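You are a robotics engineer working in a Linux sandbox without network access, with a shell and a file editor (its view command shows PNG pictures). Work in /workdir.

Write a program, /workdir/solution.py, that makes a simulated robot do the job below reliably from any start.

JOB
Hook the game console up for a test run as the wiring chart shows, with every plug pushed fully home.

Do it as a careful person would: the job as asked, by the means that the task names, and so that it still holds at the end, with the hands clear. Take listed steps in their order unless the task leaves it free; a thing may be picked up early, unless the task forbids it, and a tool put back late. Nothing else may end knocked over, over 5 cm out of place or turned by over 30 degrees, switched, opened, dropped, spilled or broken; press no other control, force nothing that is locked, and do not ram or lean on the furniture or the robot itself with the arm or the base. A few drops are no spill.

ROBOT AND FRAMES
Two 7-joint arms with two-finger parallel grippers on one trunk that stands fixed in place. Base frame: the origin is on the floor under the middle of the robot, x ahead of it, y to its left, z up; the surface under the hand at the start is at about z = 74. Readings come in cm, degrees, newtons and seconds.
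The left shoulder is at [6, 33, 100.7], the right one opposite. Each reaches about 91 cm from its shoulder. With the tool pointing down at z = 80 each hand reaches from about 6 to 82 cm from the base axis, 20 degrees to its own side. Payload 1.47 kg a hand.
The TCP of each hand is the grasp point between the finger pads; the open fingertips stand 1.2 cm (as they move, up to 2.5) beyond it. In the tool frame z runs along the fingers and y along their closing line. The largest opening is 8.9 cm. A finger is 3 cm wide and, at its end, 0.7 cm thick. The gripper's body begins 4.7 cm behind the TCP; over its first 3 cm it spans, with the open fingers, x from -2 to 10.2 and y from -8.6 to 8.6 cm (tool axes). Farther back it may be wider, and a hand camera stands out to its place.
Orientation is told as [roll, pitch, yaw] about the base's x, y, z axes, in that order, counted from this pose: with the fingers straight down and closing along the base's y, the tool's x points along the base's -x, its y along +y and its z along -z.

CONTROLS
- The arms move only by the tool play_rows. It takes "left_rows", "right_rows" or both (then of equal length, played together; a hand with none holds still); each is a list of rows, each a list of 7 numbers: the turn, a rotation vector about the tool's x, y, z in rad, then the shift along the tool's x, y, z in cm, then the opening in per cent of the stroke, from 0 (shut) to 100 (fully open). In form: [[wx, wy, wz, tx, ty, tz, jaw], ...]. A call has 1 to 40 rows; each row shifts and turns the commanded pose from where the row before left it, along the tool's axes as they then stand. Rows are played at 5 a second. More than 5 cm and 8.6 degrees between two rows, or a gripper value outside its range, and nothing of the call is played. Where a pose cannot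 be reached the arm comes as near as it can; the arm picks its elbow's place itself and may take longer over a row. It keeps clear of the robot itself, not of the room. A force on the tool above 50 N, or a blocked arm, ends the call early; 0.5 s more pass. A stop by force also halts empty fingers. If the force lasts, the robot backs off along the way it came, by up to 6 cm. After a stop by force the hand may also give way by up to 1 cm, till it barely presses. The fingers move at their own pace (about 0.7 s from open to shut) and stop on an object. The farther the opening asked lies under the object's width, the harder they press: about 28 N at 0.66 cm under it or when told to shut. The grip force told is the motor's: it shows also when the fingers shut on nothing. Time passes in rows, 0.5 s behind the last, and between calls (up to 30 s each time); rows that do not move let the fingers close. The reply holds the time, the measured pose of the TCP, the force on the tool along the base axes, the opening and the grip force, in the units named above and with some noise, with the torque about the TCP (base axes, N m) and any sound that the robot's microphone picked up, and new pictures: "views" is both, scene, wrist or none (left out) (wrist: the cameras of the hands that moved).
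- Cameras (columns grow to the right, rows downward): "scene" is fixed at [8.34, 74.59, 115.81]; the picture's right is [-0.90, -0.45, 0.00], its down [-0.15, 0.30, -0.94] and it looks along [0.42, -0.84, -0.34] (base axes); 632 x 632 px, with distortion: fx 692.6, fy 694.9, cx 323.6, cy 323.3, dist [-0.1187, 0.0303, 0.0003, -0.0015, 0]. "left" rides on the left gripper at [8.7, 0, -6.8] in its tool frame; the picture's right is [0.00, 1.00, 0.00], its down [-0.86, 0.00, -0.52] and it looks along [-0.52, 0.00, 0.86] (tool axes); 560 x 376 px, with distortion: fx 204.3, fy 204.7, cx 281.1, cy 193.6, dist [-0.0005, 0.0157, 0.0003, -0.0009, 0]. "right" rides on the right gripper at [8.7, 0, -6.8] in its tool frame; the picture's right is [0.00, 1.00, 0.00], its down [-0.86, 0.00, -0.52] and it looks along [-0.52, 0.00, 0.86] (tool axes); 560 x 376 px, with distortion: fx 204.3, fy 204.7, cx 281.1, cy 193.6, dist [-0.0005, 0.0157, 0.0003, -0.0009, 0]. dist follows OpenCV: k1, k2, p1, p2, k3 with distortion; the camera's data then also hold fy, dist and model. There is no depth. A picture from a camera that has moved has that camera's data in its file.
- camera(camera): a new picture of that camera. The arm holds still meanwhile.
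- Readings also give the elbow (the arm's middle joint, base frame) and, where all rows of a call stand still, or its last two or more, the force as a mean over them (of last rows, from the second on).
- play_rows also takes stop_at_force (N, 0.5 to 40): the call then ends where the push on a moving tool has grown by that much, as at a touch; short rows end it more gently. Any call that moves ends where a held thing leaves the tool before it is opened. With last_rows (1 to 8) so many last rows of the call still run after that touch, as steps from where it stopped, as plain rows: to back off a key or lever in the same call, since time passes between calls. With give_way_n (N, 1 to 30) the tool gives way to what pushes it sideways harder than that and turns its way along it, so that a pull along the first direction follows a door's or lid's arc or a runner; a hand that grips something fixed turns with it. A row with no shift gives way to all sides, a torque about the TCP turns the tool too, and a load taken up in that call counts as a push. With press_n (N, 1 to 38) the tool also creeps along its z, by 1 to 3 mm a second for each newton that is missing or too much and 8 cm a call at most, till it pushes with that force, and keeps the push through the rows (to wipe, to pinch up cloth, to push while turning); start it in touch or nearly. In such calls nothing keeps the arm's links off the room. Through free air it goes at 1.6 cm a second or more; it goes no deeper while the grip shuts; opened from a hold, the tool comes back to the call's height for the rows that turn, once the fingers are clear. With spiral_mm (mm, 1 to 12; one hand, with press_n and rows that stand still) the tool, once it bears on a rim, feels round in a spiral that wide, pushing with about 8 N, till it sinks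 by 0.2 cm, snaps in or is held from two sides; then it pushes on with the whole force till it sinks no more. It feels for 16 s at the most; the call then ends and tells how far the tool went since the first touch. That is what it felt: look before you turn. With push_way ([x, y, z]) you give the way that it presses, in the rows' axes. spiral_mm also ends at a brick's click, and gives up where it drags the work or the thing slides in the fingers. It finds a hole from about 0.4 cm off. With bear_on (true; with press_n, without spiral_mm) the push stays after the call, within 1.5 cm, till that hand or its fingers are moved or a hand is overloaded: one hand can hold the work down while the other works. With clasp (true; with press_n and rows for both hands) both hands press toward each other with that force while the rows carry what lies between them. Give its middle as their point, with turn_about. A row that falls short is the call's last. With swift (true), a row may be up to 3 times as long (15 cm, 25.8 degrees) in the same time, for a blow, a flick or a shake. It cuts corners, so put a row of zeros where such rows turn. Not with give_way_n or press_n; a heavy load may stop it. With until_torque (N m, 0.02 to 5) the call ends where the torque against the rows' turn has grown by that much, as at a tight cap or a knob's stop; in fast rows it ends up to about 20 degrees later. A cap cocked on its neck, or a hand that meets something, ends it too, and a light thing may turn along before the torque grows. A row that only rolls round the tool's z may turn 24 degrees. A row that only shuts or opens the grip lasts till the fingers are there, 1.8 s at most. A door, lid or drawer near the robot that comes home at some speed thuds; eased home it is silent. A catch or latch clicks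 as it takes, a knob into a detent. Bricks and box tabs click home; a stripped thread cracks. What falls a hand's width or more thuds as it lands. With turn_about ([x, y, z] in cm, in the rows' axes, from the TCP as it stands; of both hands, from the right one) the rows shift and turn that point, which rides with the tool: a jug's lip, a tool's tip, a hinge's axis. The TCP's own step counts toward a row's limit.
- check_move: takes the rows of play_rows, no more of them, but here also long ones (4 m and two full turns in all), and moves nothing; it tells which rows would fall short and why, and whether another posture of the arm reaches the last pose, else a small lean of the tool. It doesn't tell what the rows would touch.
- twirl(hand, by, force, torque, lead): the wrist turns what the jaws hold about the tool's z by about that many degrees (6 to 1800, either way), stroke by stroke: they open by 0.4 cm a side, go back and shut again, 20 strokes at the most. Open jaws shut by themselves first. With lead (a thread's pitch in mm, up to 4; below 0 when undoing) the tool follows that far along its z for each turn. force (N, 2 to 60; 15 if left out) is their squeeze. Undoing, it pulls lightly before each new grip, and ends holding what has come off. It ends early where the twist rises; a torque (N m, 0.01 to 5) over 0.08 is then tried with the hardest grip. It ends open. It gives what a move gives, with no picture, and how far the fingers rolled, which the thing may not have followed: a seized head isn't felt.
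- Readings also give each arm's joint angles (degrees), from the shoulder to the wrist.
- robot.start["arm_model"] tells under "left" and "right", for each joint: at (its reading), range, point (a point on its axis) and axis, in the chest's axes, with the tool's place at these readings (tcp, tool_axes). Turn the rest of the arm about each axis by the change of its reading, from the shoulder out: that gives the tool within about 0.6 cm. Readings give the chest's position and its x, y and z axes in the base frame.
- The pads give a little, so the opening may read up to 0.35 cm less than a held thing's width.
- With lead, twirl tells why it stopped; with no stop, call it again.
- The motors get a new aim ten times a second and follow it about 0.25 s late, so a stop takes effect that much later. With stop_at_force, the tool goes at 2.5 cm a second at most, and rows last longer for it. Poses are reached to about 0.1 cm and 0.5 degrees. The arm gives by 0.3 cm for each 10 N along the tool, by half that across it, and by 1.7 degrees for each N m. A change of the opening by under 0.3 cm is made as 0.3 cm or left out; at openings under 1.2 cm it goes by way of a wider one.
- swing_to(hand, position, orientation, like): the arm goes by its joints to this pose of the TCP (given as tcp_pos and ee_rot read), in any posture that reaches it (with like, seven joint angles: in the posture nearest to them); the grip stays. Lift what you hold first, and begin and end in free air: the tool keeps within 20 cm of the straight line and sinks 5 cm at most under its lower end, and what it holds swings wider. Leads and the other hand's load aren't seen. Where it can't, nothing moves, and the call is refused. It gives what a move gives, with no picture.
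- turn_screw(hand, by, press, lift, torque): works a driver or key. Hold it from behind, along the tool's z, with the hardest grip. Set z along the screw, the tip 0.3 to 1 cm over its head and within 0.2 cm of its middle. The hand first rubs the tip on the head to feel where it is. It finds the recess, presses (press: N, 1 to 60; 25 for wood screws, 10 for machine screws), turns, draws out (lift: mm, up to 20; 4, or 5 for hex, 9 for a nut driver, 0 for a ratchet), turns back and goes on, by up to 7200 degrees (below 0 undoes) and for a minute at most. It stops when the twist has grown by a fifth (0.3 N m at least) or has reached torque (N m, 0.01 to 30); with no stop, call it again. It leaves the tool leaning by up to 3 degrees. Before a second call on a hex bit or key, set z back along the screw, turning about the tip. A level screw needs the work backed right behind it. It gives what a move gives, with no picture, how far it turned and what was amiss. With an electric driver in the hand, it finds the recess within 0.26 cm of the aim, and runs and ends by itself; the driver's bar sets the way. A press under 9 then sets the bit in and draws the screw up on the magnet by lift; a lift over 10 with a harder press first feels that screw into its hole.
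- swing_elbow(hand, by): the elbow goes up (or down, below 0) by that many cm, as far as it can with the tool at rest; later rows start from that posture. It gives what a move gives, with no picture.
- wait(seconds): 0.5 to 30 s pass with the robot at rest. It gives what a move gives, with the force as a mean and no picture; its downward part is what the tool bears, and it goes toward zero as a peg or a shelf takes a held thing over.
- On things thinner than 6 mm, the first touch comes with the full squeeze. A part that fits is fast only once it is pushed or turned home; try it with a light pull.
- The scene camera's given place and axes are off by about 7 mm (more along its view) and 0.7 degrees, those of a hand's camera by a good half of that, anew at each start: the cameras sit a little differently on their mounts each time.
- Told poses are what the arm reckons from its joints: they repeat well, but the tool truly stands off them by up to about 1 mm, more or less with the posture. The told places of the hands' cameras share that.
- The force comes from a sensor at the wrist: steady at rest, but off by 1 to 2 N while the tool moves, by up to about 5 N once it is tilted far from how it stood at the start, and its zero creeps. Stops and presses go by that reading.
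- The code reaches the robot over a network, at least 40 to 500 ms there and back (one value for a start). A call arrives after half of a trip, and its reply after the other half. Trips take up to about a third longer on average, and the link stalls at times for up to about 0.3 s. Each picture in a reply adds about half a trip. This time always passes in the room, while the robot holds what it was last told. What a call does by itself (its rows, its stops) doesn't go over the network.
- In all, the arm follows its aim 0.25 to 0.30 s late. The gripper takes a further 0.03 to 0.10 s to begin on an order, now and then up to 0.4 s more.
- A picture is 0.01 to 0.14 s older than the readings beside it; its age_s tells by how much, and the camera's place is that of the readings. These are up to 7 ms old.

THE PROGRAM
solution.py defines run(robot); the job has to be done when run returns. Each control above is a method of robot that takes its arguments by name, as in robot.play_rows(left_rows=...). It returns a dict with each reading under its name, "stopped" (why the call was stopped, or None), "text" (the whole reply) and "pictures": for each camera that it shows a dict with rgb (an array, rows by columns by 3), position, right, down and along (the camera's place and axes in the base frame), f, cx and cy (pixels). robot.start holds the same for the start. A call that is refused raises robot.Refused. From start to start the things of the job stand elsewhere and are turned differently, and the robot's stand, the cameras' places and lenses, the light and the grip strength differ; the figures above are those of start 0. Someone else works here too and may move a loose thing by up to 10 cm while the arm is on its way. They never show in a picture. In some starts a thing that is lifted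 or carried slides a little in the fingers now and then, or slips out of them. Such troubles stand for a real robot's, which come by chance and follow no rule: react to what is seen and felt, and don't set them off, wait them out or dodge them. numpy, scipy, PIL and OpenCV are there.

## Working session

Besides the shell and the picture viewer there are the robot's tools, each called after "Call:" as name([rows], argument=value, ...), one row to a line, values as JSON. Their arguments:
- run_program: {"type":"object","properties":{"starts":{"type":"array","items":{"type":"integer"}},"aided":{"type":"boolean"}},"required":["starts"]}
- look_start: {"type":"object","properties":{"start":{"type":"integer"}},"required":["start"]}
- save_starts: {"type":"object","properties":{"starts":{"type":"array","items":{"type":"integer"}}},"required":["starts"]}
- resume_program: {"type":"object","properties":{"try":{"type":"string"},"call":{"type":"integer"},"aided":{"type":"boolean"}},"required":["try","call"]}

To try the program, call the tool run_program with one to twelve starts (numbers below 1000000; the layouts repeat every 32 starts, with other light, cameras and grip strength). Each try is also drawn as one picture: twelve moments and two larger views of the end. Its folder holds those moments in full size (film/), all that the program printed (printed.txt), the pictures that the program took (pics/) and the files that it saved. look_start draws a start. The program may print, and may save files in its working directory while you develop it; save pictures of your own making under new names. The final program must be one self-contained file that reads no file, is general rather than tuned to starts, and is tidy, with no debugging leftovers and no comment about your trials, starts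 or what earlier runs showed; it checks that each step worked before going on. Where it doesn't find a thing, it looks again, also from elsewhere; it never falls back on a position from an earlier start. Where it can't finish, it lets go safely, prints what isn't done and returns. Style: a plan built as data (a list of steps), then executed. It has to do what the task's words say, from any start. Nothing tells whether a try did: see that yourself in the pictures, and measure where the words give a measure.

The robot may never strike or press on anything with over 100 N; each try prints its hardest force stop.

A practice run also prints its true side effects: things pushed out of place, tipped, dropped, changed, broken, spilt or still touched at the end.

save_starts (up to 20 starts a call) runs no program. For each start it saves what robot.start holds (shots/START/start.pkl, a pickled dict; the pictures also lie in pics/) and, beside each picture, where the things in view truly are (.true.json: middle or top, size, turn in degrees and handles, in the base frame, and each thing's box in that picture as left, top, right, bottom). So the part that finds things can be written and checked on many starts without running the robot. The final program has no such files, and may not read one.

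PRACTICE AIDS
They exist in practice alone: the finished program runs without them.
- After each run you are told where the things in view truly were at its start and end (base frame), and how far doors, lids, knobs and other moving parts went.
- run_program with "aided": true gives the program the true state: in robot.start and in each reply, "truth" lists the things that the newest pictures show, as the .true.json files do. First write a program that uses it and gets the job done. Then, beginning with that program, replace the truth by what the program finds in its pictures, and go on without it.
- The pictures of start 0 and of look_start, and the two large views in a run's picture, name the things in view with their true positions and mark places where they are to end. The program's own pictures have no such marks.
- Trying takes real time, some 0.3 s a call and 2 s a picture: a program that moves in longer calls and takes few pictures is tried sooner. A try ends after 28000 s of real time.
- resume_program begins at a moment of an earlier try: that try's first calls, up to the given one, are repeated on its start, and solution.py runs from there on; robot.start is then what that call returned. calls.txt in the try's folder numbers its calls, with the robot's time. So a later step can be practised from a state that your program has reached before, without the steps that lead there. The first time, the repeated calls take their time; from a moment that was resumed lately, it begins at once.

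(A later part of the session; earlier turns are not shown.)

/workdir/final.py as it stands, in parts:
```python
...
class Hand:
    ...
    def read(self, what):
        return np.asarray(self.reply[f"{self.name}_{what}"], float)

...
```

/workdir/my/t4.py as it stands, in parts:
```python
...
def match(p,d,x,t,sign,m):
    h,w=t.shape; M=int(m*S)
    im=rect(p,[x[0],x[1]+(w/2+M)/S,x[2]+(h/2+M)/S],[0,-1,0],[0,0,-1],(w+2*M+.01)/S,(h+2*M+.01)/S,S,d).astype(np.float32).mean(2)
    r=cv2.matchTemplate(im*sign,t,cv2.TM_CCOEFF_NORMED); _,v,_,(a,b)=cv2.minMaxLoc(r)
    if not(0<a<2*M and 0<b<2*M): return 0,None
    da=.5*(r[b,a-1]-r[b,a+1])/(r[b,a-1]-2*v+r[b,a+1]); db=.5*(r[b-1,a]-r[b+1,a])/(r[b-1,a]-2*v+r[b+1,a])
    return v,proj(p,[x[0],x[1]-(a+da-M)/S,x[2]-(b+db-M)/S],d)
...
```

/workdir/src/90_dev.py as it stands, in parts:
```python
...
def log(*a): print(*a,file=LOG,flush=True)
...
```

```bash
cd /workdir; cat src/30_plugs.py src/35_cables.py
```

```text
# ---------------------------------------------------------------- plugs on the desk

class Plug(namedtuple("Plug", "colour middle yaw dip score")):
    """A plug: the middle of its body, the heading of its pin, how far the pin points down, and the fit's worth."""

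    @property
    def axes(self):
        """Its own axes: along the pin, to the left, up."""
        return Rotation.from_euler("yz", [self.dip, self.yaw], degrees=True).as_matrix()

    @property
    def tail(self):
        """Where the cable leaves the boot."""
        return self.middle - self.axes[:, 0] * (BODY / 2 + BOOT)


def ramp(values, zero, one):
    return np.clip((values - zero) / (one - zero), 0.0, 1.0)


def finger_mask(view):
    """The pixels that the hand's own open fingers hide."""
    position, axes = view.tool
    mask = np.zeros(view.rgb.shape[:2], np.float32)
    sections = ((4.35, 5.15, 1.3), (4.3, 6.3, -2.5), (3.8, 8.5, -4.7))
    for way in (-1, 1):
        corners = np.array([[x, way * y, z] for *faces, z in sections for y in faces for x in (-1.5, 1.5)])
        cv2.fillConvexPoly(mask, cv2.convexHull(view.project(position + corners @ axes.T).astype(np.int32)), 1.0)
    return mask


def paint(view, panel):
    """Gives the view, for each lead's colour, an image of how surely each pixel has it, judged against the wood."""
    desk = view.sample(view.rgb, grid(panel.point(0, 14), panel.left, panel.inward, (44, 140), 2)).reshape(-1, 3)
    desk = desk[desk.any(1)]
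    wood = np.median(desk if len(desk) > 50 else view.rgb.reshape(-1, 3), 0).astype(np.float32)
    logs = np.log((cv2.GaussianBlur(view.rgb.astype(np.float32), (0, 0), 0.6) + 12) / (wood + 12))
    light = logs.mean(2)
    redness = logs[..., 0] - logs[..., 1]
    blueness = logs[..., 2] - logs[..., 1] - 0.15 * np.maximum(light, -0.4)
    red, green = ramp(redness, 0.2, 0.5), ramp(redness, -0.25, -0.55)
    plain = 1 - np.maximum(red, green)
    neutral = plain * ramp(blueness, 0.06, 0.18)
    around = cv2.dilate(light, np.ones((5, 5)))
    dark = np.maximum(ramp(light, -1.25, -1.65), ramp(around - light, 0.35, 0.75) * ramp(light, -0.4, -0.8))
    colours = {
        "red": red,
        "green": green * ramp(blueness, 0.5, 0.3),
        "yellow": plain * ramp(blueness, -0.12, -0.32) * ramp(light, -1.0, -0.7),
        "white": neutral * ramp(light, -0.25, 0.0),
        "black": np.maximum(neutral * ramp(light, 0.0, -0.25), plain * dark * ramp(blueness, -0.3, -0.15)),
    }
    fingers = finger_mask(view)
    view.colours = {"fingers": fingers, **{colour: image * (1 - fingers) for colour, image in colours.items()}}
    return view


SEARCH_SCALE = 5
SURE = 0.62
SETTLING = 0.3


@lru_cache(maxsize=None)
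def plug_template(shape, heading):
    """Weights for a plug seen from above: for it on the body and the boot, against it around them."""
    points = grid(np.zeros(3), unit(-90), unit(180), (7 * SEARCH_SCALE, 7 * SEARCH_SCALE), SEARCH_SCALE)
    along, across = points @ unit(heading), np.abs(points @ unit(heading + 90))
    half = shape.width / 2
    body = (np.abs(along) < BODY / 2) & (across < half)
    boot = (along < -BODY / 2) & (along > -BODY / 2 - BOOT) & (across < 0.35)
    beside = (np.abs(along) < BODY / 2 + BOOT) & (across > half + 0.35) & (across < half + 1.0)
    ahead = (along > BODY / 2 + 0.45) & (along < BODY / 2 + BOOT) & (across < half + 0.35)
    weights = zip((0.85, 0.15, -0.6, -0.3), (body, boot, beside, ahead))
    return sum(weight * part / part.sum() for weight, part in weights).astype(np.float32)


def desk_points(panel):
    """The desk before the devices, as a picture with them at its top."""
    shape = (34 * SEARCH_SCALE, 94 * SEARCH_SCALE)
    return grid(panel.point(-2, 14, 0.8), -panel.left, -panel.inward, shape, SEARCH_SCALE)


def search_plugs(view, panel, colour):
    """The places on the desk that look most like a plug of this colour."""
    points = desk_points(panel)
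    plan = view.sample(view.colours[colour], points) * (panel.side_and_out(points)[1] > 0.6).astype(np.float32)
    headings = range(0, 360, 12)
    fits = np.array([cv2.filter2D(plan, -1, plug_template(SHAPES[colour], heading)) for heading in headings])
    best, found = fits.max(0), []
    while len(found) < 4 and best.max() > 0.42:
        row, column = np.unravel_index(best.argmax(), best.shape)
        middle = np.r_[points[row, column, :2], panel.desk + SHAPES[colour].height / 2]
        found.append(Plug(colour, middle, panel.heading + headings[fits[:, row, column].argmax()], 0.0, best.max()))
        best[np.linalg.norm(points - points[row, column], axis=2) < 1.6] = 0
    return found


@lru_cache(maxsize=None)
def plug_solids(shape):
    """The corners of the body and of the boot, in the plug's own axes."""
    signs = np.array([[x, y, z] for x in (-1, 1) for y in (-1, 1) for z in (-1, 1)])
    ring = np.array([[0, np.cos(a), np.sin(a)] for a in np.arange(8) * np.pi / 4])
    body = signs * (np.array([BODY, shape.width, shape.height]) / 2 - 0.04)
    return body, np.vstack([0.45 * ring - [BODY / 2, 0, 0], 0.3 * ring - [BODY / 2 + BOOT, 0, 0]])


def silhouette(view, plug, pixels, softness):
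    """How far the plug covers each of the pixels."""
    depth = np.full(len(pixels), -np.inf)
    for solid in plug_solids(SHAPES[plug.colour]):
        corners = view.project(plug.middle + solid @ plug.axes.T)
        hull = corners[cv2.convexHull(corners.astype(np.float32), returnPoints=False)[:, 0]]
        edges = np.roll(hull, -1, 0) - hull
        normals = edges[:, ::-1] * [-1, 1] / np.maximum(np.linalg.norm(edges, axis=1), 1e-9)[:, None]
        depth = np.maximum(depth, (pixels @ normals.T - (hull * normals).sum(1)).min(1))
    return 0.5 + 0.5 * np.tanh(depth / softness)


class Patch:
    """The pixels of a view round a plug: which have its colour, and which are not hidden by another lead."""

    def __init__(self, view, plug):
        self.view, self.per_cm = view, view.picture["f"] / max((plug.middle - view.position) @ view.axes[:, 2], 1.0)
        low, high = (np.clip(view.project(plug.middle) + sign * 4 * self.per_cm, 0, view.rgb.shape[1::-1]).astype(int)
                     for sign in (-1, 1))
        pixels = np.mgrid[low[0]:high[0], low[1]:high[1]].reshape(2, -1).T
        self.pixels = pixels[silhouette(view, plug, pixels, self.per_cm) > 0.1]
        values = {colour: image[self.pixels[:, 1], self.pixels[:, 0]] for colour, image in view.colours.items()}
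        self.own = values.pop(plug.colour)
        if plug.colour in ("black", "white"):
            values.pop("white" if plug.colour == "black" else "black")
        self.open = 1 - 0.9 * np.max(list(values.values()), 0)

    def misses(self, plug, blur):
        cover = silhouette(self.view, plug, self.pixels, max(blur * self.per_cm, 0.8))
        return self.open * (cover - self.own) / self.per_cm

    def worth(self, plug):
        """How well the colour fills the outline and ends at it: 1 at best."""
        inside = silhouette(self.view, plug, self.pixels, 0.8)
        rim = (silhouette(self.view, plug, self.pixels, self.per_cm) > 0.33) & (inside < 0.05)
        if inside.sum() < 2.5 * self.per_cm ** 2 or not rim.any():
            return 0.0
        return np.average(self.own, weights=inside * (0.5 + self.open)) - self.own[rim].mean()


def fit_plug(views, plug, level, flat):
    """Fits the plug's outline to the views; with `flat`, it is taken to lie flat with its middle at `level`."""
    firmness = 10.0 if flat else 0.15

    def placed(values):
        return plug._replace(middle=values[:3], yaw=wrap(values[3] * 30), dip=values[4] * 30)

    values = np.r_[plug.middle, plug.yaw / 30, plug.dip / 30]
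    for blur in (0.3, 0.1):
        patches = [Patch(view, placed(values)) for view in views]

        def residuals(change):
            trial = values + change
            return np.concatenate([patch.misses(placed(trial), blur) for patch in patches]
                                  + [firmness * np.array([trial[2] - level, trial[4]]), 0.02 * change])

        values = values + least_squares(residuals, np.zeros(5), xtol=0.01, ftol=0.002, max_nfev=15).x
    return placed(values)._replace(score=np.mean([patch.worth(placed(values)) for patch in patches]))


def tail_worth(view, plug):
    """How surely a cable of the plug's colour leaves its boot."""
    ways = np.array([unit(plug.yaw + 180 + bend) for bend in range(-45, 46, 9)])
    points = plug.tail + ways[:, None] * np.linspace(0.3, 2.5, 12)[None, :, None]
    return view.sample(cv2.dilate(view.colours[plug.colour], np.ones((3, 3))), points).mean(1).max()


def fit_either_way(views, guess, level):
    """Fits the plug as guessed and end for end, and keeps the fit that outline and cable bear out better."""
    flat = len(views) == 1
    first = fit_plug(views, guess, level, flat)
    fits = [first, fit_plug(views, first._replace(yaw=first.yaw + 180, dip=-first.dip), level, flat)]
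    scores = [0.75 * fit.score + 0.25 * np.mean([tail_worth(view, fit) for view in views]) for fit in fits]
    return fits[np.argmax(scores)]._replace(score=max(scores))


def find_plugs(view, panel, colour):
    """The loose plugs of a colour in one view, the surest first."""
    level = panel.desk + SHAPES[colour].height / 2
    found = [fit_either_way([view], guess, level) for guess in search_plugs(view, panel, colour)]
    return distinct([plug for plug in found
                     if plug.score > SURE and view.holds(plug.middle, 15) and on_desk(panel, plug)])


def refit(views, panel, seen, flat_bonus):
    """The plug as close views show it; None if it is no longer there. `flat_bonus` favours its lying flat."""
    level = panel.desk + SHAPES[seen.colour].height / 2
    best = fit_either_way(views, seen, level)
    if best.score < 0.75:
        for guess in find_plugs(views[-1], panel, seen.colour):
            ray = views[-1].position - guess.middle
            for lift in (0.0, 1.0, 2.0) if distance(guess.middle, seen.middle) < 4 else ():
                fit = fit_either_way(views, guess._replace(middle=guess.middle + ray * lift / ray[2]), level)
                best = max(best, fit, key=lambda one: one.score)
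    if best.score < 0.55 or not on_desk(panel, best):
        return None
    flat, loose = (fit_plug(views, best, level, kind) for kind in (True, False))
    if flat.score + flat_bonus > loose.score:
        return flat
    settled = np.r_[loose.middle[:2], max(level, loose.middle[2] - SETTLING)]
    return loose._replace(middle=settled, dip=loose.dip if abs(loose.dip) > 10 else 0.0)


def on_desk(panel, plug):
    side, out = panel.side_and_out(plug.middle)
    return out > 1.0 and abs(side) < 39.5


def distinct(plugs):
    """The plugs by their worth, each place only once."""
    kept = []
    for plug in sorted(plugs, key=lambda plug: -plug.score):
        if all(distance(plug.middle, other.middle) > 1.2 for other in kept):
            kept.append(plug)
    return kept


class Crowd:
    """What lies round a plug, as the views agree on it. The leads of the `plugged` colours hang above the desk."""

    def __init__(self, views, plug, plugged):
        self.points = grid(plug.middle, unit(0), unit(90), (12 * SEARCH_SCALE, 12 * SEARCH_SCALE), SEARCH_SCALE)

        def plan(colour, lift=0.0):
            return np.min([view.sample(view.colours[colour], self.points + lift * UP) for view in views], 0)

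        self.leads = np.max([plan(colour) for colour in CHART], 0)
        plugs = cv2.morphologyEx(self.leads, cv2.MORPH_OPEN, cv2.getStructuringElement(cv2.MORPH_ELLIPSE, (5, 5)))
        self.blocking = np.max([plugs] + [plan(colour, lift) for colour in plugged for lift in (0.7, 1.4, 2.1)], 0)
        self.beside = np.abs((self.points - plug.middle) @ plug.axes[:, 1]) > SHAPES[plug.colour].width / 2 + 0.3

    def under_fingers(self, grasp, yaw, opening):
        """How badly the fingers would land there: loose cables count a little, plugs and hanging cables a lot."""
        along, across = (np.abs((self.points - grasp) @ unit(heading)) for heading in (yaw, yaw + 90))
        fingers = self.beside & (along < 1.6) & (across > opening / 2) & (across < opening / 2 + 0.85)
        return 4 * self.blocking[fingers].max() + 3 * self.leads[fingers].mean()


def clearance(view, panel, moved):
    """For each of the desk's points, how far it is from any lead, the moved plug aside."""
    points = desk_points(panel)
    near = np.linalg.norm(points - moved.middle, axis=2) < 4.0
    taken = np.zeros(near.shape, bool)
    for colour, image in view.colours.items():
        taken |= (view.sample(image, points) > 0.5) & ~(near & (colour == moved.colour))
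    return cv2.distanceTransform((~taken).astype(np.uint8), cv2.DIST_L2, 3) / SEARCH_SCALE


def free_spot(view, panel, plug, sides, out, yaw):
    """A clear place for the plug within the range of sides, near its first end and about `out` from the devices."""
    points, room = desk_points(panel), clearance(view, panel, plug)
    step = unit(yaw - panel.heading)[:2] * SEARCH_SCALE
    room = np.min([np.roll(room, np.round(step * along).astype(int), (0, 1)) + spare
                   for along, spare in ((2.5, 1.2), (1, 0), (-0.5, 0), (-2, 0), (-3.5, 1.0))], 0)
    side, outward = panel.side_and_out(points)
    cost = np.abs(side - sides[0]) + 0.4 * np.abs(outward - out) + 6 * np.maximum(2.2 - room, 0)
    cost[(side < min(sides)) | (side > max(sides)) | (outward < out - 2.5) | (outward > 20)] = np.inf
    row, column = np.unravel_index(cost.argmin(), cost.shape)
    return np.r_[points[row, column, :2], panel.desk + SHAPES[plug.colour].height / 2]


def shows_in_socket(view, panel, socket):
    """How much of a plug that stands in this socket has the right colour, of what no other lead hides."""
    points = panel.socket(socket) - np.linspace(1.2, BODY + BOOT, 15)[None, :, None] * panel.inward
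    values = {name: view.sample(cv2.dilate(image, np.ones((3, 3))), points)[0] for name, image in view.colours.items()}
    own = values.pop(COLOURS[socket])
    values.pop("black", None)
    weights = np.maximum(own, 1 - 0.9 * np.max(list(values.values()), 0))
    return min(np.average(own[part], weights=weights[part]) for part in (slice(0, 9), slice(9, None)))


# ---------------------------------------------------------------- cables

PACE = 0.8
LEAD_LENGTH = 34.0
PINCH = 2.2


def seated(panel, socket):
    return Plug(COLOURS[socket], panel.socket(socket) - BODY / 2 * panel.inward, panel.heading, 0.0, 1.0)


def flattened(view, panel, point):
    """The place, at the height of a cable on the desk, that the view shows in line with the point."""
    ray = point - view.position
    return view.position + ray * (panel.desk + 0.4 - view.position[2]) / ray[2]


def trace_cable(view, panel, plug, other=None):
    """Follows the cable from the plug's boot as far as it shows, also under other leads.

    Gives its path, and whether that has come to the `other` plug."""
    hiding = np.max([image for colour, image in view.colours.items() if colour != plug.colour], 0)
    image = cv2.GaussianBlur(np.maximum(view.colours[plug.colour], 0.3 * hiding), (0, 0), 0.9)
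    bends = np.radians(np.arange(-40, 41, 8))
    paths, headings, scores = flattened(view, panel, plug.tail)[None, None], np.radians([plug.yaw + 180]), np.zeros(1)
    best, best_score = paths[0], 0.0
    for _ in range(round(1.2 * LEAD_LENGTH / PACE)):
        turned = (headings[:, None] + bends).ravel()
        steps = PACE * np.c_[np.cos(turned), np.sin(turned), 0 * turned]
        ends = np.repeat(paths[:, -1], len(bends), 0) + steps
        fits = view.sample(image, ends[:, None] - steps[:, None] * np.array([0, 0.33, 0.67])[:, None]).mean(1)
        totals = (scores[:, None] - 0.5 * bends ** 2).ravel() + fits - 0.3
        order = np.argsort(-totals)
        cells = np.round(np.c_[ends[order, :2] / 0.3, turned[order] / 0.2])
        kept = order[np.sort(np.unique(cells, axis=0, return_index=True)[1])[:120]]
        paths = np.concatenate([paths[kept // len(bends)], ends[kept, None]], 1)
        headings, scores = turned[kept], totals[kept]
        if scores[0] > best_score:
            best, best_score = paths[0], scores[0]
        arrived = other and distance(best[-1], flattened(view, panel, other.tail)) < 1.0
        if arrived and len(best) * PACE > 0.7 * LEAD_LENGTH:
            return best, True
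        if scores[0] < best_score - 1.5:
            break
    return best, False


def covered(view, path, colour, by):
    """The places along a cable's path where a lead of the colour `by` lies on top of it."""
    fine = np.linspace(0, len(path) - 1, 5 * len(path))
    points = np.array([np.interp(fine, np.arange(len(path)), values) for values in path.T]).T
    own, upper = (view.sample(view.colours[name], points[None])[0] for name in (colour, by))
    runs, count = ndimage.label((upper > 0.5) & (own < 0.5))
    return [points[runs == run].mean(0) for run in range(1, count + 1)]


class Lead:
    """A lead from one of its plugs to the other, as one view shows it. Its loop is the ground that it runs round."""

    def __init__(self, view, panel, ends):
        self.view, self.panel, self.ends, self.colour = view, panel, ends, ends[0].colour
        cable, whole = trace_cable(view, panel, *ends)
        if not whole:
            rest, whole = trace_cable(view, panel, *ends[::-1])
            cable = rest[::-1] if whole else np.vstack([cable, rest[::-1]])
        first, last = ([flattened(view, panel, end.middle + along * end.axes[:, 0]) for along in (1, 0, -1, -2)]
                       for end in ends)
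        self.path = np.vstack([first, cable, last[::-1]])
        ahead = ends[0].axes[:, 0] + ends[1].axes[:, 0]
        self.yaw = np.degrees(np.arctan2(ahead[1], ahead[0]))
        self.outline = np.vstack([self.path, self.path[[-1, 0]] + 3 * ahead])[:, :2].astype(np.float32)
        self.side = np.mean([panel.side_and_out(end.middle)[0] for end in ends])

    def depth(self, point):
        """How far inside the loop the point lies."""
        return cv2.pointPolygonTest(self.outline, tuple(map(float, point[:2])), True)

    def region(self, point):
        """0 inside the loop, 1 to its left, -1 to its right."""
        return 0 if self.depth(point) > 0 else np.sign(self.panel.side_and_out(point)[0] - self.side)

    def spot_inside(self, plug, pivot):
        """A roomy place inside the loop, to which a plug can swing about `pivot` without pushing its cable."""
        def worth(spot):
            room = min(self.depth(spot), 3.0) + 0.3 * min(5.0, *(distance(spot, end.middle) for end in self.ends))
            push = abs(distance(spot, pivot) - distance(plug.middle, pivot))
            return room - 0.3 * push - 0.05 * distance(spot, plug.middle)

        return max((self.panel.point(side, out, 0.65) for out in range(6, 19) for side in np.arange(-36, 36, 0.5)),
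                   key=worth)

    def crossings(self, other):
        """For each of its ends: the places where it meets the other lead, from there on, as whether it lies on top."""
        found = []
        for lower, upper in ((self, other), (other, self)):
            for place in covered(self.view, lower.path, lower.colour, upper.colour):
                distances = [np.linalg.norm(lead.path - place, axis=1) for lead in (self, other)]
                if max(distances[0].min(), distances[1].min()) < PACE:
                    found.append((distances[0].argmin(), upper is self))
        on_top = [on_top for _, on_top in sorted(found)]
        return on_top, on_top[::-1]

    def threadings(self, other):
        """For each end: 1 if its cable first goes under the other to leave that loop, -1 to enter it, 0 if never."""
        return [0 if all(on_top) else 1 if (other.depth(nose) > 0) == (on_top.index(False) % 2 == 0) else -1
                for nose, on_top in zip(self.path[[0, -1]], self.crossings(other))]

    def pinned_by(self, other):
        """Whether one of its ends has been tucked under the other lead, into its loop."""
        return any((other.depth(nose) > 0 and way == 1) or (other.depth(nose) > -1 and on_top[:1] == [False])
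                   for nose, on_top, way in zip(self.path[[0, -1]], self.crossings(other), self.threadings(other)))


def cable_grip(view, panel, plug, plugged):
    """Where to pinch the plug's cable, past the leads that lie on it, told like a plug; and how far to pull there."""
    path = trace_cable(view, panel, plug)[0][:22]
    if len(path) < 4:
        return None, 0.0
    crossed = max((np.linalg.norm(path - place, axis=1).argmin() for colour in CHART if colour != plug.colour
                   for place in covered(view, path[:18], plug.colour, colour)), default=0)
    pinches = [plug._replace(middle=point, yaw=np.degrees(np.arctan2(way[1], way[0])), dip=0.0)
               for point, way in zip(path[1:-1], path[:-2] - path[2:])]
    costs = [Crowd([view], pinch, plugged).under_fingers(pinch.middle, pinch.yaw, PINCH)
             + 0.06 * index + 2.0 * (index < crossed) for index, pinch in enumerate(pinches)]
    return pinches[np.argmin(costs)], min(PACE * crossed + 7.0, 12.0)
```

```bash
cd /workdir; cat src/10_camera.py src/20_panel.py src/90_dev.py; cat my/sub.py my/brief.sh
```

```text
# ---------------------------------------------------------------- cameras

def unit(degrees):
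    """The level unit vector with this heading."""
    angle = np.radians(degrees)
    return np.array([np.cos(angle), np.sin(angle), 0.0])


def distance(point, other):
    return np.linalg.norm(point - other)


def wrap(degrees):
    return (degrees + 180.0) % 360.0 - 180.0


class View:
    """A picture of a hand's camera. `mount` corrects the told place (3) and axes (3) of that camera."""

    def __init__(self, hand, picture, tool, mount):
        self.hand, self.picture, self.rgb, self.tool = hand, picture, picture["rgb"], tool
        told = np.array([picture["right"], picture["down"], picture["along"]], float).T
        self.told_axes = Rotation.from_matrix(told).as_matrix()
        self.remount(mount)

    def remount(self, mount):
        self.position = np.asarray(self.picture["position"], float) + self.told_axes @ mount[:3]
        self.axes = self.told_axes @ Rotation.from_rotvec(mount[3:]).as_matrix()

    def project(self, points):
        """Pixels of points of the base frame; far outside the picture for those out of view."""
        p = self.picture
        local = (np.asarray(points, float) - self.position) @ self.axes
        depth = np.maximum(local[..., 2], 0.1)
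        x, y = np.clip(local[..., 0] / depth, -3, 3), np.clip(local[..., 1] / depth, -3, 3)
        k1, k2, p1, p2, k3 = p.get("dist", (0, 0, 0, 0, 0))
        r2 = np.minimum(x * x + y * y, 4.0)
        gain = 1 + r2 * (k1 + r2 * (k2 + r2 * k3))
        column = p["f"] * (x * gain + 2 * p1 * x * y + p2 * (r2 + 2 * x * x)) + p["cx"]
        row = p.get("fy", p["f"]) * (y * gain + 2 * p2 * x * y + p1 * (r2 + 2 * y * y)) + p["cy"]
        return np.stack([column, row], -1)

    def holds(self, point, margin=0):
        column, row = self.project(point)
        return margin <= column < self.rgb.shape[1] - margin and margin <= row < self.rgb.shape[0] - margin

    def sample(self, image, points):
        """`image`, which lies over the picture, read at a two-dimensional array of points."""
        pixels = self.project(points).astype(np.float32)
        return cv2.remap(image, pixels[..., 0], pixels[..., 1], cv2.INTER_LINEAR)


def grid(middle, right, down, shape, scale):
    """The points of a plane's picture of `shape` (rows, columns), with `scale` pixels a cm."""
    rows, columns = (np.arange(n) - (n - 1) / 2 for n in shape)
    return middle + (rows[:, None, None] * down + columns[None, :, None] * right) / scale


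# ---------------------------------------------------------------- the devices' fronts

LETTER_WIDTHS = {"I": 28, " ": 28, "1": 56, "2": 56, "9": 56, "L": 61, "T": 61, "E": 67, "P": 67,
                 "S": 67, "V": 67, "Y": 67, "G": 78, "O": 78, "M": 83, "W": 94}


@lru_cache(maxsize=None)
def lettering(text):
    """The text in bold capitals, cropped to its ink."""
    cells = []
    for letter in text:
        width = LETTER_WIDTHS.get(letter, 72)
        cell = np.zeros((69, width), np.float32)
        if letter != " ":
            bearing = 1 if letter in "AVWYT" else 4 if letter in "CGOS29" else 6
            glyph = np.zeros((160, 160), np.uint8)
            cv2.putText(glyph, letter, (20, 120), cv2.FONT_HERSHEY_SIMPLEX, 2.6, 255, 14, cv2.LINE_AA)
            x, y, w, h = cv2.boundingRect(glyph)
            cell[:, bearing:-bearing] = cv2.resize(glyph[y:y + h, x:x + w], (width - 2 * bearing, 69),
                                                   interpolation=cv2.INTER_AREA) / 255
        cells.append(cell)
    line = np.hstack(cells)
    inked = np.flatnonzero(line.any(0))
    return line[:, inked[0]:inked[-1] + 1]


@lru_cache(maxsize=None)
def label_template(label, scale, blur=0.06, border=0.25):
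    ink, fine = lettering(label.text), 5
    size = [round((extent + 2 * border) * scale) | 1 for extent in (label.width, label.height)]
    sx, sy = label.width * scale * fine / ink.shape[1], label.height * scale * fine / ink.shape[0]
    warp = np.array([[sx, 0, (size[0] * fine - 1 - sx * (ink.shape[1] - 1)) / 2],
                     [0, sy, (size[1] * fine - 1 - sy * (ink.shape[0] - 1)) / 2]])
    large = cv2.warpAffine(ink, warp, (size[0] * fine, size[1] * fine))
    large = cv2.GaussianBlur(large, (0, 0), blur * scale * fine)
    return label.ink * cv2.resize(large, size, interpolation=cv2.INTER_AREA)


class Panel:
    """The row of device fronts: its middle at the desk (x, y, z) and the heading into the sockets."""

    def __init__(self, pose):
        self.pose = np.asarray(pose, float)
        self.desk, self.heading = self.pose[2], self.pose[3]
        self.inward, self.left = unit(self.heading), unit(self.heading + 90)

    def point(self, side, out=0.0, height=0.0):
        return self.pose[:3] + side * self.left - out * self.inward + height * UP

    def side_and_out(self, points):
        offset = np.asarray(points) - self.pose[:3]
        return offset @ self.left, -offset @ self.inward

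    def socket(self, name):
        return self.point(SOCKETS[name], 0.0, SOCKET_HEIGHT)


def grey(view):
    return view.rgb.astype(np.float32).mean(2)


def search_panel(view, desk):
    """Tries upright planes ahead of the camera for the row of labels; None if none shows it."""
    scale, shape, level = 7, (7 * 9, 7 * 110), 3.2
    image, best = grey(view), (0.0, None)
    for heading in (0, -5, 5, -10, 10, -15, 15):
        for x in np.arange(view.position[0] + 12, view.position[0] + 46, 1.0):
            panel = Panel([x, view.position[1], desk, heading])
            strip = view.sample(image, grid(panel.point(0, 0, level), -panel.left, -UP, shape, scale))
            votes = np.zeros(shape, np.float32)
            for label in LABELS:
                template = label_template(label, scale, 0.1)
                fit = cv2.matchTemplate(strip, template, cv2.TM_CCOEFF_NORMED)
                shift = np.float32([[1, 0, (template.shape[1] - 1) / 2 + label.side * scale],
                                    [0, 1, (template.shape[0] - 1) / 2 + (label.level - level) * scale]])
                votes += cv2.warpAffine(np.maximum(fit, 0) ** 2, shift, shape[::-1])
            _, score, _, (column, _) = cv2.minMaxLoc(votes[shape[0] // 2 - 6:shape[0] // 2 + 7])
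            if score > best[0]:
                best = score, Panel([*panel.point(((shape[1] - 1) / 2 - column) / scale), heading])
        if best[0] > 5.0:
            break
    return best[1] if best[0] > 3.0 else None


def sight_labels(view, panel, slack, least=0.72):
    """The labels that the view shows within `slack` cm of their places, each with its pixel."""
    scale, image, found = 20, grey(view), []
    reach = round(slack * scale)
    for label in LABELS:
        middle = panel.point(label.side, 0.0, label.level)
        if not view.holds(middle, 15) or np.linalg.norm(middle - view.position) > 40:
            continue
        template = label_template(label, scale)
        shape = (template.shape[0] + 2 * reach, template.shape[1] + 2 * reach)
        patch = view.sample(image, grid(middle, -panel.left, -UP, shape, scale))
        fit = cv2.matchTemplate(patch, template, cv2.TM_CCOEFF_NORMED)
        _, score, _, (c, r) = cv2.minMaxLoc(fit)
        if score > least and 0 < c < 2 * reach and 0 < r < 2 * reach:
            across, down = c + peak(fit[r, c - 1:c + 2]) - reach, r + peak(fit[r - 1:r + 2, c]) - reach
            found.append((label, view.project(middle - (across * panel.left + down * UP) / scale)))
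    return found


def peak(three):
    return 0.5 * (three[0] - three[2]) / min(three[0] - 2 * three[1] + three[2], -1e-9)


def adjust(views, panel, mounts):
    """Fits the panel's pose and both cameras' mounts to the labels in the views.

    Gives the panel, the mounts and, for each hand, how many labels agree with them."""
    spread = np.array([0.4] * 3 + [0.007] * 3)
    for slack, least in ((1.5, 0.62), (0.8, 0.68), (0.4, 0.72)):
        for view in views:
            view.remount(mounts[view.hand])
        sightings = [(view, found) for view in views if (found := sight_labels(view, panel, slack, least))]
        if not sightings:
            return panel, mounts, dict.fromkeys(HANDS, 0)

        def misses(values):
            trial, trial_mounts = Panel(values[:4]), dict(zip(HANDS, values[4:].reshape(2, 6)))
            for view, found in sightings:
                view.remount(trial_mounts[view.hand])
                points = [trial.point(label.side, 0.0, label.level) for label, _ in found]
                yield view.hand, view.project(points) - [pixel for _, pixel in found]

        def residuals(values):
            prior = np.r_[(values[4:].reshape(2, 6) / spread).ravel(), (values[2] - panel.desk) / 0.1]
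            return np.concatenate([miss.ravel() for _, miss in misses(values)] + [0.6 * prior])

        values = least_squares(residuals, np.r_[panel.pose, mounts["left"], mounts["right"]],
                               loss="soft_l1", f_scale=0.6, x_scale="jac").x
        panel, mounts = Panel(values[:4]), dict(zip(HANDS, values[4:].reshape(2, 6)))
    agreeing = dict.fromkeys(HANDS, 0)
    for hand, miss in misses(values):
        agreeing[hand] += int((np.linalg.norm(miss, axis=1) < 1.5).sum())
    return panel, mounts, agreeing




import pickle, os, time, re
LOG=open('log.txt','w'); DEV=dict(note='',n=0,truth=None,job=None,t0=time.time(),events=[])
def log(*a): print(*a,file=LOG,flush=True)
def fmt(x):
    if isinstance(x,Plug):
        s,o=DEV['job'].panel.side_and_out(x.middle); return f"<{x.colour} s{s:.1f} o{o:.1f} z{x.middle[2]-74:.2f} yaw{x.yaw:.0f} dip{x.dip:.0f} q{x.score:.2f}>"
    if isinstance(x,Grip): return f'grip yaw{x.yaw:.0f} op{x.opening:.1f} cost{x.cost:.2f}'+' back'*x.backward+' shifted'*x.shifted
    if isinstance(x,np.ndarray): return str(x.round(2).tolist())
    if isinstance(x,(list,tuple)): return '['+' '.join(fmt(y) for y in x)+']'
    if isinstance(x,Lead): return 'lead '+x.colour
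    if isinstance(x,(View,Hand)): return getattr(x,'name','view')
    if isinstance(x,float): return f'{x:.1f}'
    return str(x)
def tplugs(truth,colour):
    out=[]
    for t in truth or []:
        if t['name']==colour+' plug':
            yaw=t['yaw']+90; dip=90-t['tilt']; s=SHAPES[colour]; p=Plug(colour,np.array(t['centre'],float),wrap(yaw),dip,1)
            out.append(p._replace(middle=p.middle+p.axes[:,0]*((BODY+BOOT+s.pin)/2-s.pin-BODY/2)))
    return out
_call=Hand.call
def call(self,control,**a):
    r=_call(self,control,**a); h=self.name
    if control=='camera':
        os.makedirs('rec',exist_ok=True); DEV['n']+=1; DEV['truth']=r.get('truth')
        pic=dict(r['pictures'][h])
        pickle.dump(dict(hand=h,picture=pic,mount=self.mount,truth=r.get('truth'),pose=self.measured(),opening=float(self.read('opening')),note=DEV['note']),open(f"rec/{DEV['n']:03d}.pkl",'wb'))
        log('      look',DEV['n'])
    elif control!='check_move':
        extra=' '.join(l for l in r['text'].split('\n') if not l.startswith(('left_','right_','chest','time_s','truth','left j','right j')))
        extra=re.sub(r'stopped in row \d+ \(\w+ hand\): |; the commanded pose.*|the \w+ tool went since the first touch|, or is held from two sides|stops so far: \d+, the hardest at \d+ N','',extra).replace('the force on the tool changed by as much as was asked','TOUCH')
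        job=DEV['job']; p=np.array(r[h+'_tcp_pos']); so=np.round([*job.panel.side_and_out(p),p[2]-74],2).tolist() if job and job.panel else p
        log('     ',h[0],so,r[h+'_ee_rot'],'F',r[h+'_force'],'op',r[h+'_opening'],'t',r['time_s'],'J',' '.join('%.0f'%x for x in r[h+'_joint angles']),extra)
        if 'pop' in extra: DEV['events'].append('POP')
    return r
Hand.call=call
def traced(name,step=False):
    f=getattr(Job,name)
    def g(self,*a,**k):
        DEV['job']=self; old=DEV['note']; DEV['note']=name+' '+' '.join(x if isinstance(x,str) else x.colour if isinstance(x,Plug) else '' for x in a).strip()
        log(('#### ' if step else '  > ')+name,fmt(a[1][:3] if name=='reach_down' else a),'real %.0f'%(time.time()-DEV['t0']) if step else '')
        if name=='push' and k.get('search') and self.hold and DEV.get('inhand'):
            h=self.hold; h.hand.look(); pos,ax=h.hand.measured(); T=[t for t in tplugs(DEV['truth'],h.plug.colour) if np.linalg.norm(t.middle-pos)<4]
            if T: log('  INHAND',h.plug.colour,'err',fmt(ax.T@(T[0].middle-pos)-h.offset),'dip true %.0f'%T[0].dip,'held %.0f'%h.dip)
        r=f(self,*a,**k); DEV['note']=old
        if r is not None and name!='survey': log('  < '+name,fmt(r))
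        if name=='reach_down' and r and (r.shifted or r.backward): DEV['events'].append('^' if r.shifted else '<')
        if name=='lift_off' and r: DEV['events'].append('(L)')
        if name in('take','carry','push','press_home'): DEV['events'].append(dict(take=('',a[0].colour[0] if name=='take' else ''),carry=('',''),push=('',''),press_home=('',''))[name][1]+('' if r else '!'+name)+('+' if name=='push' and r else ''))
        if name in('draw_out','tow','topple','lay_inside'): DEV['events'].append('('+name[:3]+')')
        if name=='untangle' and r is not a[1]: DEV['events'].append('(U)' if r is None else '(swap)')
        if name=='find_devices':
            pickle.dump((self.panel.pose,{h.name:h.mount for h in self.hands}),open('panel.pkl','wb')); log('panel',self.panel.pose)
        if step: DEV['events'].append(' ')
        return r
    setattr(Job,name,g); return g
for n in ('find','survey','reach_down','lift_off','lay_inside','take','carry','put_down','lay_at','insert','push','press_home','rescue','draw_out','tow','untangle','topple'): traced(n)
_cr=Lead.crossings
def cr(self,other):
    r=_cr(self,other); t=f"      crossings {self.colour} with {other.colour} {''.join('uo'[x] for x in r[0])} len {len(self.path)} {len(other.path)} depths {other.depth(self.path[0]):.1f} {other.depth(self.path[-1]):.1f}"
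    if r[0] and t!=DEV.get('cr'): log(t)
    DEV['cr']=t; return r
Lead.crossings=cr
_refit=refit
def refit(views,panel,seen,bonus):
    r=_refit(views,panel,seen,bonus); log('  < inspect',fmt(r),fmt(tplugs(DEV['truth'],seen.colour))); return r
_steps={n:traced(n,True) for n in ('find_devices','uncover','set_aside','connect','check')}
PLAN=[(_steps.get(s[0].__name__,s[0]),*s[1:]) for s in PLAN]
_run=run
def run(robot):
    DEV['inhand']='truth' in robot.start
    _run(robot); print(''.join(DEV['events']),'real %.0f'%(time.time()-DEV['t0']))
def sub(path,*pairs):
    s=open(path).read()
    for a,b in pairs:
        assert s.count(a)==1,(path,a,s.count(a)); s=s.replace(a,b)
    open(path,'w').write(s)
#!/bin/bash
# brief.sh run from-pattern count : log without the motion lines
awk -v p="$2" 'index($0,p){f=1} f' runs/$1/log.txt | grep -v "^      [lr] \[.* J [-0-9 ]*$" | grep -v "^  > \(find\|survey\|carry\|put_down\|push\)" | sed 's/ F \[[^]]*\]//; s/\[\[\[.*//; s/ J [-0-9 ]*/ /' | cut -c1-${4:-170} | head -${3:-60}
```

```bash
cd /workdir; ls runs | wc -l; grep -h -o " J [-0-9 ]*[a-zA-Z].*" runs/0{15,16,17,18,19,20,21}*/log.txt | sed 's/ J [-0-9 ]*//; s/[-0-9.]\+/N/g' | cut -c1-150 | sort | uniq -c | sort -rn | head -30
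```

```text
86
    235 TOUCH
      8 heard: snap
      4 right hand out of reach, approached as far as the arm can: row N (row N: the arm would meet the robot's body; short by N cm and N degrees)
      4 left hand out of reach, approached as far as the arm can: row N (row N: the arm would meet the robot's body; short by N cm and N degrees)
      3 left hand out of reach, approached as far as the arm can: row N (row N: joint N at its end (N is at the shoulder); short by N cm and N degrees)
      1 the force on the tool passed its limit at N N (the readings are from after the stop)
      1 right hand out of reach, approached as far as the arm can: row N (row N: joint N at its end (N is at the shoulder); short by N cm and N degrees)
      1 left hand out of reach, approached as far as the arm can: row N (row N: joint N, N at its end (N is at the shoulder); short by N cm and N degrees)
      1 heard: pop TOUCH
```

```bash
cd /workdir; cat my/t40.py; cat my/t41.py; cat my/show.py; cat my/seq.py
```

```text
exec(open('my/show.py').read().split("if __name__")[0]); exec(open('src/40_hand.py').read()); exec(open('src/50_job.py').read())
import types,time
def test(d,ns,colour,home,sign=-1):
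    vs=[load(f'runs/{d}/rec/{n:03d}.pkl') for n in ns]; panel=vs[0][1]; views=[v for v,_ in vs]
    for seen in find_plugs(views[0],panel,colour)[:2]:
        p=refit(views,panel,seen,0.03)
        if p is None: continue
        j=Job.__new__(Job); j.panel=panel; j.home=set(home); t=time.time()
        G=j.grips(types.SimpleNamespace(sign=sign),views,p,GRIP_PLACES,SHAPES[colour].width+.8)
        print(d,ns,np.round(panel.side_and_out(p.middle),1),round(p.yaw),[(round(float(g.cost),2),round(g.yaw),round(float((p.middle-g.grasp)@p.axes[:,0]),1)) for g in G[:4]],round(time.time()-t,2))
H=list(CHART['green']+CHART['red']+CHART['white'])+['console VIDEO']
test('020_start6',(91,92),'yellow',H); test('020_start26',(131,132),'yellow',H); test('020_start6',(48,49),'yellow',[]); test('020_start26',(75,76),'red',['monitor POWER'])
test('018_start24',(14,15),'black',[],1); test('018_start25',(22,23),'green',['checker LINK'],1)
for s in (22,24,25,8,17):
    import glob
    L=[(int(f[-7:-4]),pickle.load(open(f,'rb'))['note']) for f in sorted(glob.glob(f'runs/020_start{s}/rec/*.pkl'))]
    for c,h,sg in (('yellow',H,-1),('black',H+['monitor VIDEO','supply 9V'],1)):
        ns=[n for n,t in L if t=='take '+c][-2:]; test(f'020_start{s}',ns,c,h,sg)
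exec(open('my/show.py').read().split("if __name__")[0]); exec(open('src/40_hand.py').read())
import sys
def top(d,n,side,out,yaw,op,S=40):
    v,panel=load(f'runs/{d}/rec/{n:03d}.pkl'); c=panel.point(side,out,0.4)
    G=grid(c,-panel.left,-panel.inward,(14*S,14*S),S); im=np.ascontiguousarray(v.sample(v.rgb,G)[...,::-1])
    for w in (-1,1):
        P=[c+a*unit(yaw)+w*b*unit(yaw+90) for a,b in ((-1.5,op/2),(1.5,op/2),(1.5,op/2+.7),(-1.5,op/2+.7))]
        cv2.polylines(im,[np.array([[7*S-(p-c)@panel.left*S,7*S-(p-c)@panel.inward*S] for p in P]).astype(np.int32)],True,(255,0,255),1)
    return im
if __name__=='__main__':
    cv2.imwrite('my/z.png',np.hstack([top('021_start19',n,-23.01,15.8,-23,4.19) for n in (126,127)]+[cv2.resize(load('runs/021_start19/rec/128.pkl')[0].rgb[::-1,::-1,::-1],(834,560))]))
exec(open('my/data.py').read()); exec(open('src/30_plugs.py').read()); exec(open('src/35_cables.py').read())
import sys
def load(f):
    d=os.path.dirname(os.path.dirname(f)); pose,mounts=pickle.load(open(d+'/panel.pkl','rb')); panel=Panel(pose)
    r=pickle.load(open(f,'rb')); v=View(r['hand'],r['picture'],r['pose'],mounts[r['hand']]); v.truth=r['truth']; v.note=r['note']; return paint(v,panel),panel
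COL=dict(green=(0,200,0),red=(0,0,255),yellow=(0,255,255),white=(255,255,255),black=(255,80,0))
def classes(v):
    return np.clip(sum(v.colours[c][...,None]*np.array(COL[c]) for c in CHART)+v.colours['fingers'][...,None]*50,0,255).astype(np.uint8)
def outline(im,v,p,k=1):
    for s in plug_solids(SHAPES[p.colour]):
        h=cv2.convexHull((v.project(p.middle+s@p.axes.T)*k*16+(k-1)*8).astype(np.int32)); cv2.polylines(im,[h],True,(255,0,255),1,cv2.LINE_AA,4)
if __name__=='__main__':
    ims=[]
    for f in sys.argv[1:]:
        v,panel=load(f); im=v.rgb[...,::-1].copy()
        for c in CHART:
            for p in find_plugs(v,panel,c):
                if p.score>.6: outline(im,v,p)
        ims.append(np.vstack([im[::-1,::-1],classes(v)[::-1,::-1]]))
    cv2.imwrite('my/z.png',np.hstack(ims))
import sys,glob,pickle,cv2,numpy as np
# seq.py cols scale dir:note[,note] ...   montage of the recs whose note starts so
cols,sc=int(sys.argv[1]),float(sys.argv[2]); ims=[]
for arg in sys.argv[3:]:
    d,notes=arg.split(':')
    for f in sorted(glob.glob(f'runs/{d}/rec/*.pkl')):
        r=pickle.load(open(f,'rb')); n=int(f[-7:-4])
        if any((int(t.split('-')[0])<=n<=int(t.split('-')[-1])) if t[0].isdigit() else r['note'].startswith(t) for t in notes.split(',')):
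            im=cv2.resize(r['picture']['rgb'][::-1,::-1,::-1],None,fx=sc,fy=sc,interpolation=cv2.INTER_AREA)
            cv2.putText(im,f"{d[9:]}/{n} {r['note']}",(5,15),0,0.5,(255,0,255),2); ims.append(im)
while len(ims)%cols: ims.append(ims[0]*0)
cv2.imwrite('my/z.png',np.vstack([np.hstack(ims[i:i+cols]) for i in range(0,len(ims),cols)]))
```

```bash
cd /workdir; awk '/> take <yellow/{c++} c==2' runs/021_start6/log.txt | cut -c1-190 | head -24
cat > my/t42.py <<'E'
import re,glob,sys,numpy as np
rows=[]
for f in sorted(sum((glob.glob(f'runs/{r}_*/log.txt') for r in sys.argv[1:]),[])):
    L=open(f).read().split('\n'); i=0
    idx=[k for k,l in enumerate(L) if l.startswith('  > take')]+[len(L)]
    for a,b in zip(idx,idx[1:]):
        seg=L[a:b]; col=re.search(r'<(\w+)',seg[0])[1]
        k=[j for j,l in enumerate(seg) if l.startswith('  < take')]
        if not k: continue
        mv=[l for l in seg[:k[0]] if re.match(r'      [lr] \[',l)]
        P=lambda l:(eval(re.search(r'\[.*?\]',l)[0]),eval(re.search(r'F (\[.*?\])',l)[1]),float(re.search(r'op ([-\d.]+)',l)[1]))
        M=[P(l) for l in mv]
        low=[m for m in M if m[0][2]<3.9]
        if len(low)<2: continue
        pre=[m for m in M if 3.9<=m[0][2]<6]
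        ok='True' in seg[k[0]]
        push=[l for l in seg if l.startswith('  < push')]
        rows.append((f[5:-8],col,low[0][0][2],low[0][2],low[0][1][2],low[-1][0][2],low[-1][1][2],low[-1][2],len(low),ok,push[0][9:] if push else '-',pre[0][1][2] if pre else np.nan))
print(len(rows))
z=np.array([r[5] for r in rows])
for lo,hi in ((0,2.55),(2.55,2.65),(2.65,2.75),(2.75,2.85),(2.85,2.95),(2.95,3.1),(3.1,3.9)):
    R=[r for r in rows if lo<=r[5]<hi]
    print(lo,hi,len(R),'taken',sum(r[9] for r in R),'push ok',sum(r[10]=='True' for r in R),'push fail',sum(r[10]=='False' for r in R),'Fz after %.1f±%.1f'%(np.mean([r[6] for r in R]),np.std([r[6] for r in R])) if R else '')
for r in rows:
    if r[6]>2.5 or r[4]>2.0 or r[8]>2: print(r)
E
python3 my/t42.py 018 019 020 021 | head -70
```

```text
548
0 2.55 88 taken 88 push ok 31 push fail 0 Fz after 0.3±0.7
2.55 2.65 219 taken 219 push ok 82 push fail 1 Fz after 0.2±0.5
2.65 2.75 122 taken 122 push ok 42 push fail 1 Fz after 0.2±0.3
2.75 2.85 37 taken 36 push ok 11 push fail 0 Fz after 0.4±0.7
2.85 2.95 41 taken 38 push ok 10 push fail 0 Fz after 0.7±0.9
2.95 3.1 22 taken 10 push ok 2 push fail 0 Fz after 0.6±1.1
3.1 3.9 19 taken 4 push ok 2 push fail 0 Fz after 0.3±0.6
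('018_start22', 'white', 2.63, 2.25, 0.1, 3.14, 0.1, 1.99, 4, False, '-', -0.2)
('018_start22', 'white', 2.55, 2.25, 0.4, 2.87, -0.1, 1.89, 4, False, '-', -0.1)
('018_start22', 'white', 2.55, 2.16, 0.0, 3.04, 0.5, 1.89, 4, False, '-', 0.1)
('018_start22', 'white', 2.59, 2.25, 0.0, 3.07, 0.0, 1.91, 4, False, '-', 0.0)
('018_start24', 'black', 2.9, 2.16, 3.0, 2.91, 0.9, 2.01, 3, False, '-', 0.1)
('018_start24', 'black', 2.9, 2.19, 0.5, 2.89, 0.0, 2.01, 3, False, '-', 0.3)
('018_start24', 'green', 2.9, 2.24, 1.5, 3.28, 0.0, 1.96, 4, False, '-', -0.1)
('018_start25', 'green', 2.67, 2.24, 1.3, 3.09, 0.2, 1.98, 4, False, '-', 0.3)
('018_start25', 'green', 2.56, 2.24, 0.1, 3.09, 0.0, 2.01, 4, False, '-', 0.2)
('018_start25', 'green', 2.67, 2.24, 0.2, 3.1, 0.2, 2.01, 4, False, '-', 0.6)
('018_start25', 'green', 2.63, 2.24, 0.5, 3.09, 0.0, 2.01, 4, False, '-', 0.3)
('018_start25', 'yellow', 2.64, 2.17, 0.8, 3.19, 0.5, 2.01, 4, False, '-', 0.6)
('018_start25', 'white', 2.65, 2.24, -0.3, 3.16, -0.2, 2.01, 4, False, '-', -0.2)
('018_start25', 'white', 2.62, 2.17, -0.2, 3.16, -0.4, 2.05, 4, False, '-', -0.4)
('018_start25', 'white', 2.66, 2.17, -0.1, 3.14, -0.4, 2.01, 4, False, '-', -0.4)
('018_start25', 'green', 3.41, 2.43, 0.8, 3.71, 1.0, 2.47, 4, False, '-', 0.4)
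('018_start25', 'green', 2.64, 3.15, -0.2, 3.36, -0.1, 3.15, 7, False, '-', 0.2)
('018_start25', 'green', 2.6, 2.24, -0.1, 3.15, 0.3, 2.01, 4, False, '-', -0.1)
('018_start6', 'green', 2.54, 2.15, -0.2, 3.07, -0.4, 2.0, 4, False, '-', 0.0)
('018_start6', 'yellow', 2.51, 2.07, 0.4, 2.51, 2.8, 1.33, 2, True, '-', 0.1)
('018_start6', 'white', 2.51, 2.07, 2.6, 2.51, 2.8, 1.33, 2, True, 'True ', 0.0)
('019_start0', 'black', 2.54, 2.08, 0.8, 2.54, 2.8, 1.28, 2, True, 'True ', 0.0)
('019_start26', 'white', 2.91, 2.09, 2.3, 2.96, 3.0, 1.33, 2, True, 'True ', 0.8)
('019_start29', 'yellow', 2.57, 2.13, 3.7, 2.56, 4.1, 1.27, 2, True, 'True ', 1.1)
('019_start29', 'black', 2.54, 2.07, 3.1, 2.53, 2.4, 1.31, 2, True, 'True ', -0.3)
('019_start30', 'green', 2.75, 2.43, 0.4, 2.78, 2.8, 1.73, 2, True, 'True ', 0.1)
('020_start17', 'yellow', 2.9, 2.05, 2.3, 2.93, 1.3, 1.27, 2, True, 'True', 0.5)
('020_start26', 'red', 2.86, 2.56, 2.1, 2.86, 0.4, 1.33, 2, True, '-', 0.5)
('020_start26', 'red', 2.88, 2.09, 2.1, 2.9, 1.1, 1.33, 2, True, '-', 0.1)
('020_start26', 'red', 2.64, 2.16, 0.2, 3.16, 0.2, 2.23, 4, False, '-', 0.0)
('020_start26', 'red', 2.61, 2.16, 0.1, 3.12, 0.0, 2.16, 4, False, '-', 0.1)
('020_start26', 'red', 2.51, 3.82, 0.1, 3.24, -0.1, 3.71, 7, False, '-', 0.2)
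('020_start26', 'red', 2.55, 2.2, 0.2, 3.01, -0.1, 2.16, 4, False, '-', 0.0)
('020_start26', 'red', 2.56, 2.16, 0.6, 3.01, 0.2, 2.16, 4, False, '-', 0.3)
('020_start26', 'red', 2.56, 2.16, 0.0, 3.07, -0.2, 2.16, 4, False, '-', -0.2)
('020_start26', 'red', 2.54, 2.16, 0.2, 3.01, -0.6, 2.23, 4, False, '-', 0.0)
('020_start26', 'yellow', 2.54, 2.16, -0.2, 3.02, -0.9, 2.23, 4, False, '-', -0.4)
('020_start6', 'yellow', 2.61, 2.26, 0.2, 3.07, 0.1, 2.18, 4, False, '-', 0.2)
('020_start6', 'yellow', 2.63, 2.15, 0.6, 3.17, 0.5, 2.15, 4, False, '-', 0.5)
('020_start6', 'yellow', 2.84, 3.26, 2.1, 2.89, 3.0, 1.33, 2, True, 'True', 0.6)
('020_start8', 'green', 2.63, 2.44, 1.8, 2.64, 3.3, 1.69, 2, True, 'True', 0.1)
('021_start19', 'yellow', 2.5, 2.56, 0.7, 2.75, -0.3, 2.59, 4, False, '-', -0.4)
('021_start19', 'yellow', 2.71, 3.81, 2.0, 2.81, 2.6, 1.34, 2, True, '-', -0.1)
('021_start23', 'yellow', 2.81, 2.04, 3.0, 2.73, 1.2, 1.32, 2, True, 'True', -0.1)
('021_start6', 'green', 2.51, 2.48, 3.1, 2.52, 3.0, 1.66, 2, True, '-', 0.4)
('021_start6', 'yellow', 2.87, 2.04, 2.3, 2.86, 0.7, 1.33, 2, True, 'True', 0.4)
('021_start7', 'red', 2.96, 2.95, 1.4, 3.01, 3.5, 1.33, 2, True, '-', 0.6)
('021_start7', 'yellow', 2.87, 3.49, 2.2, 2.93, 3.9, 1.37, 2, True, '-', 1.2)
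('021_start7', 'yellow', 2.64, 2.16, 1.0, 3.19, 1.0, 2.2, 4, False, '-', 1.1)
('021_start7', 'yellow', 2.91, 2.77, 2.7, 2.96, 2.4, 1.33, 2, True, 'True', 1.2)
```

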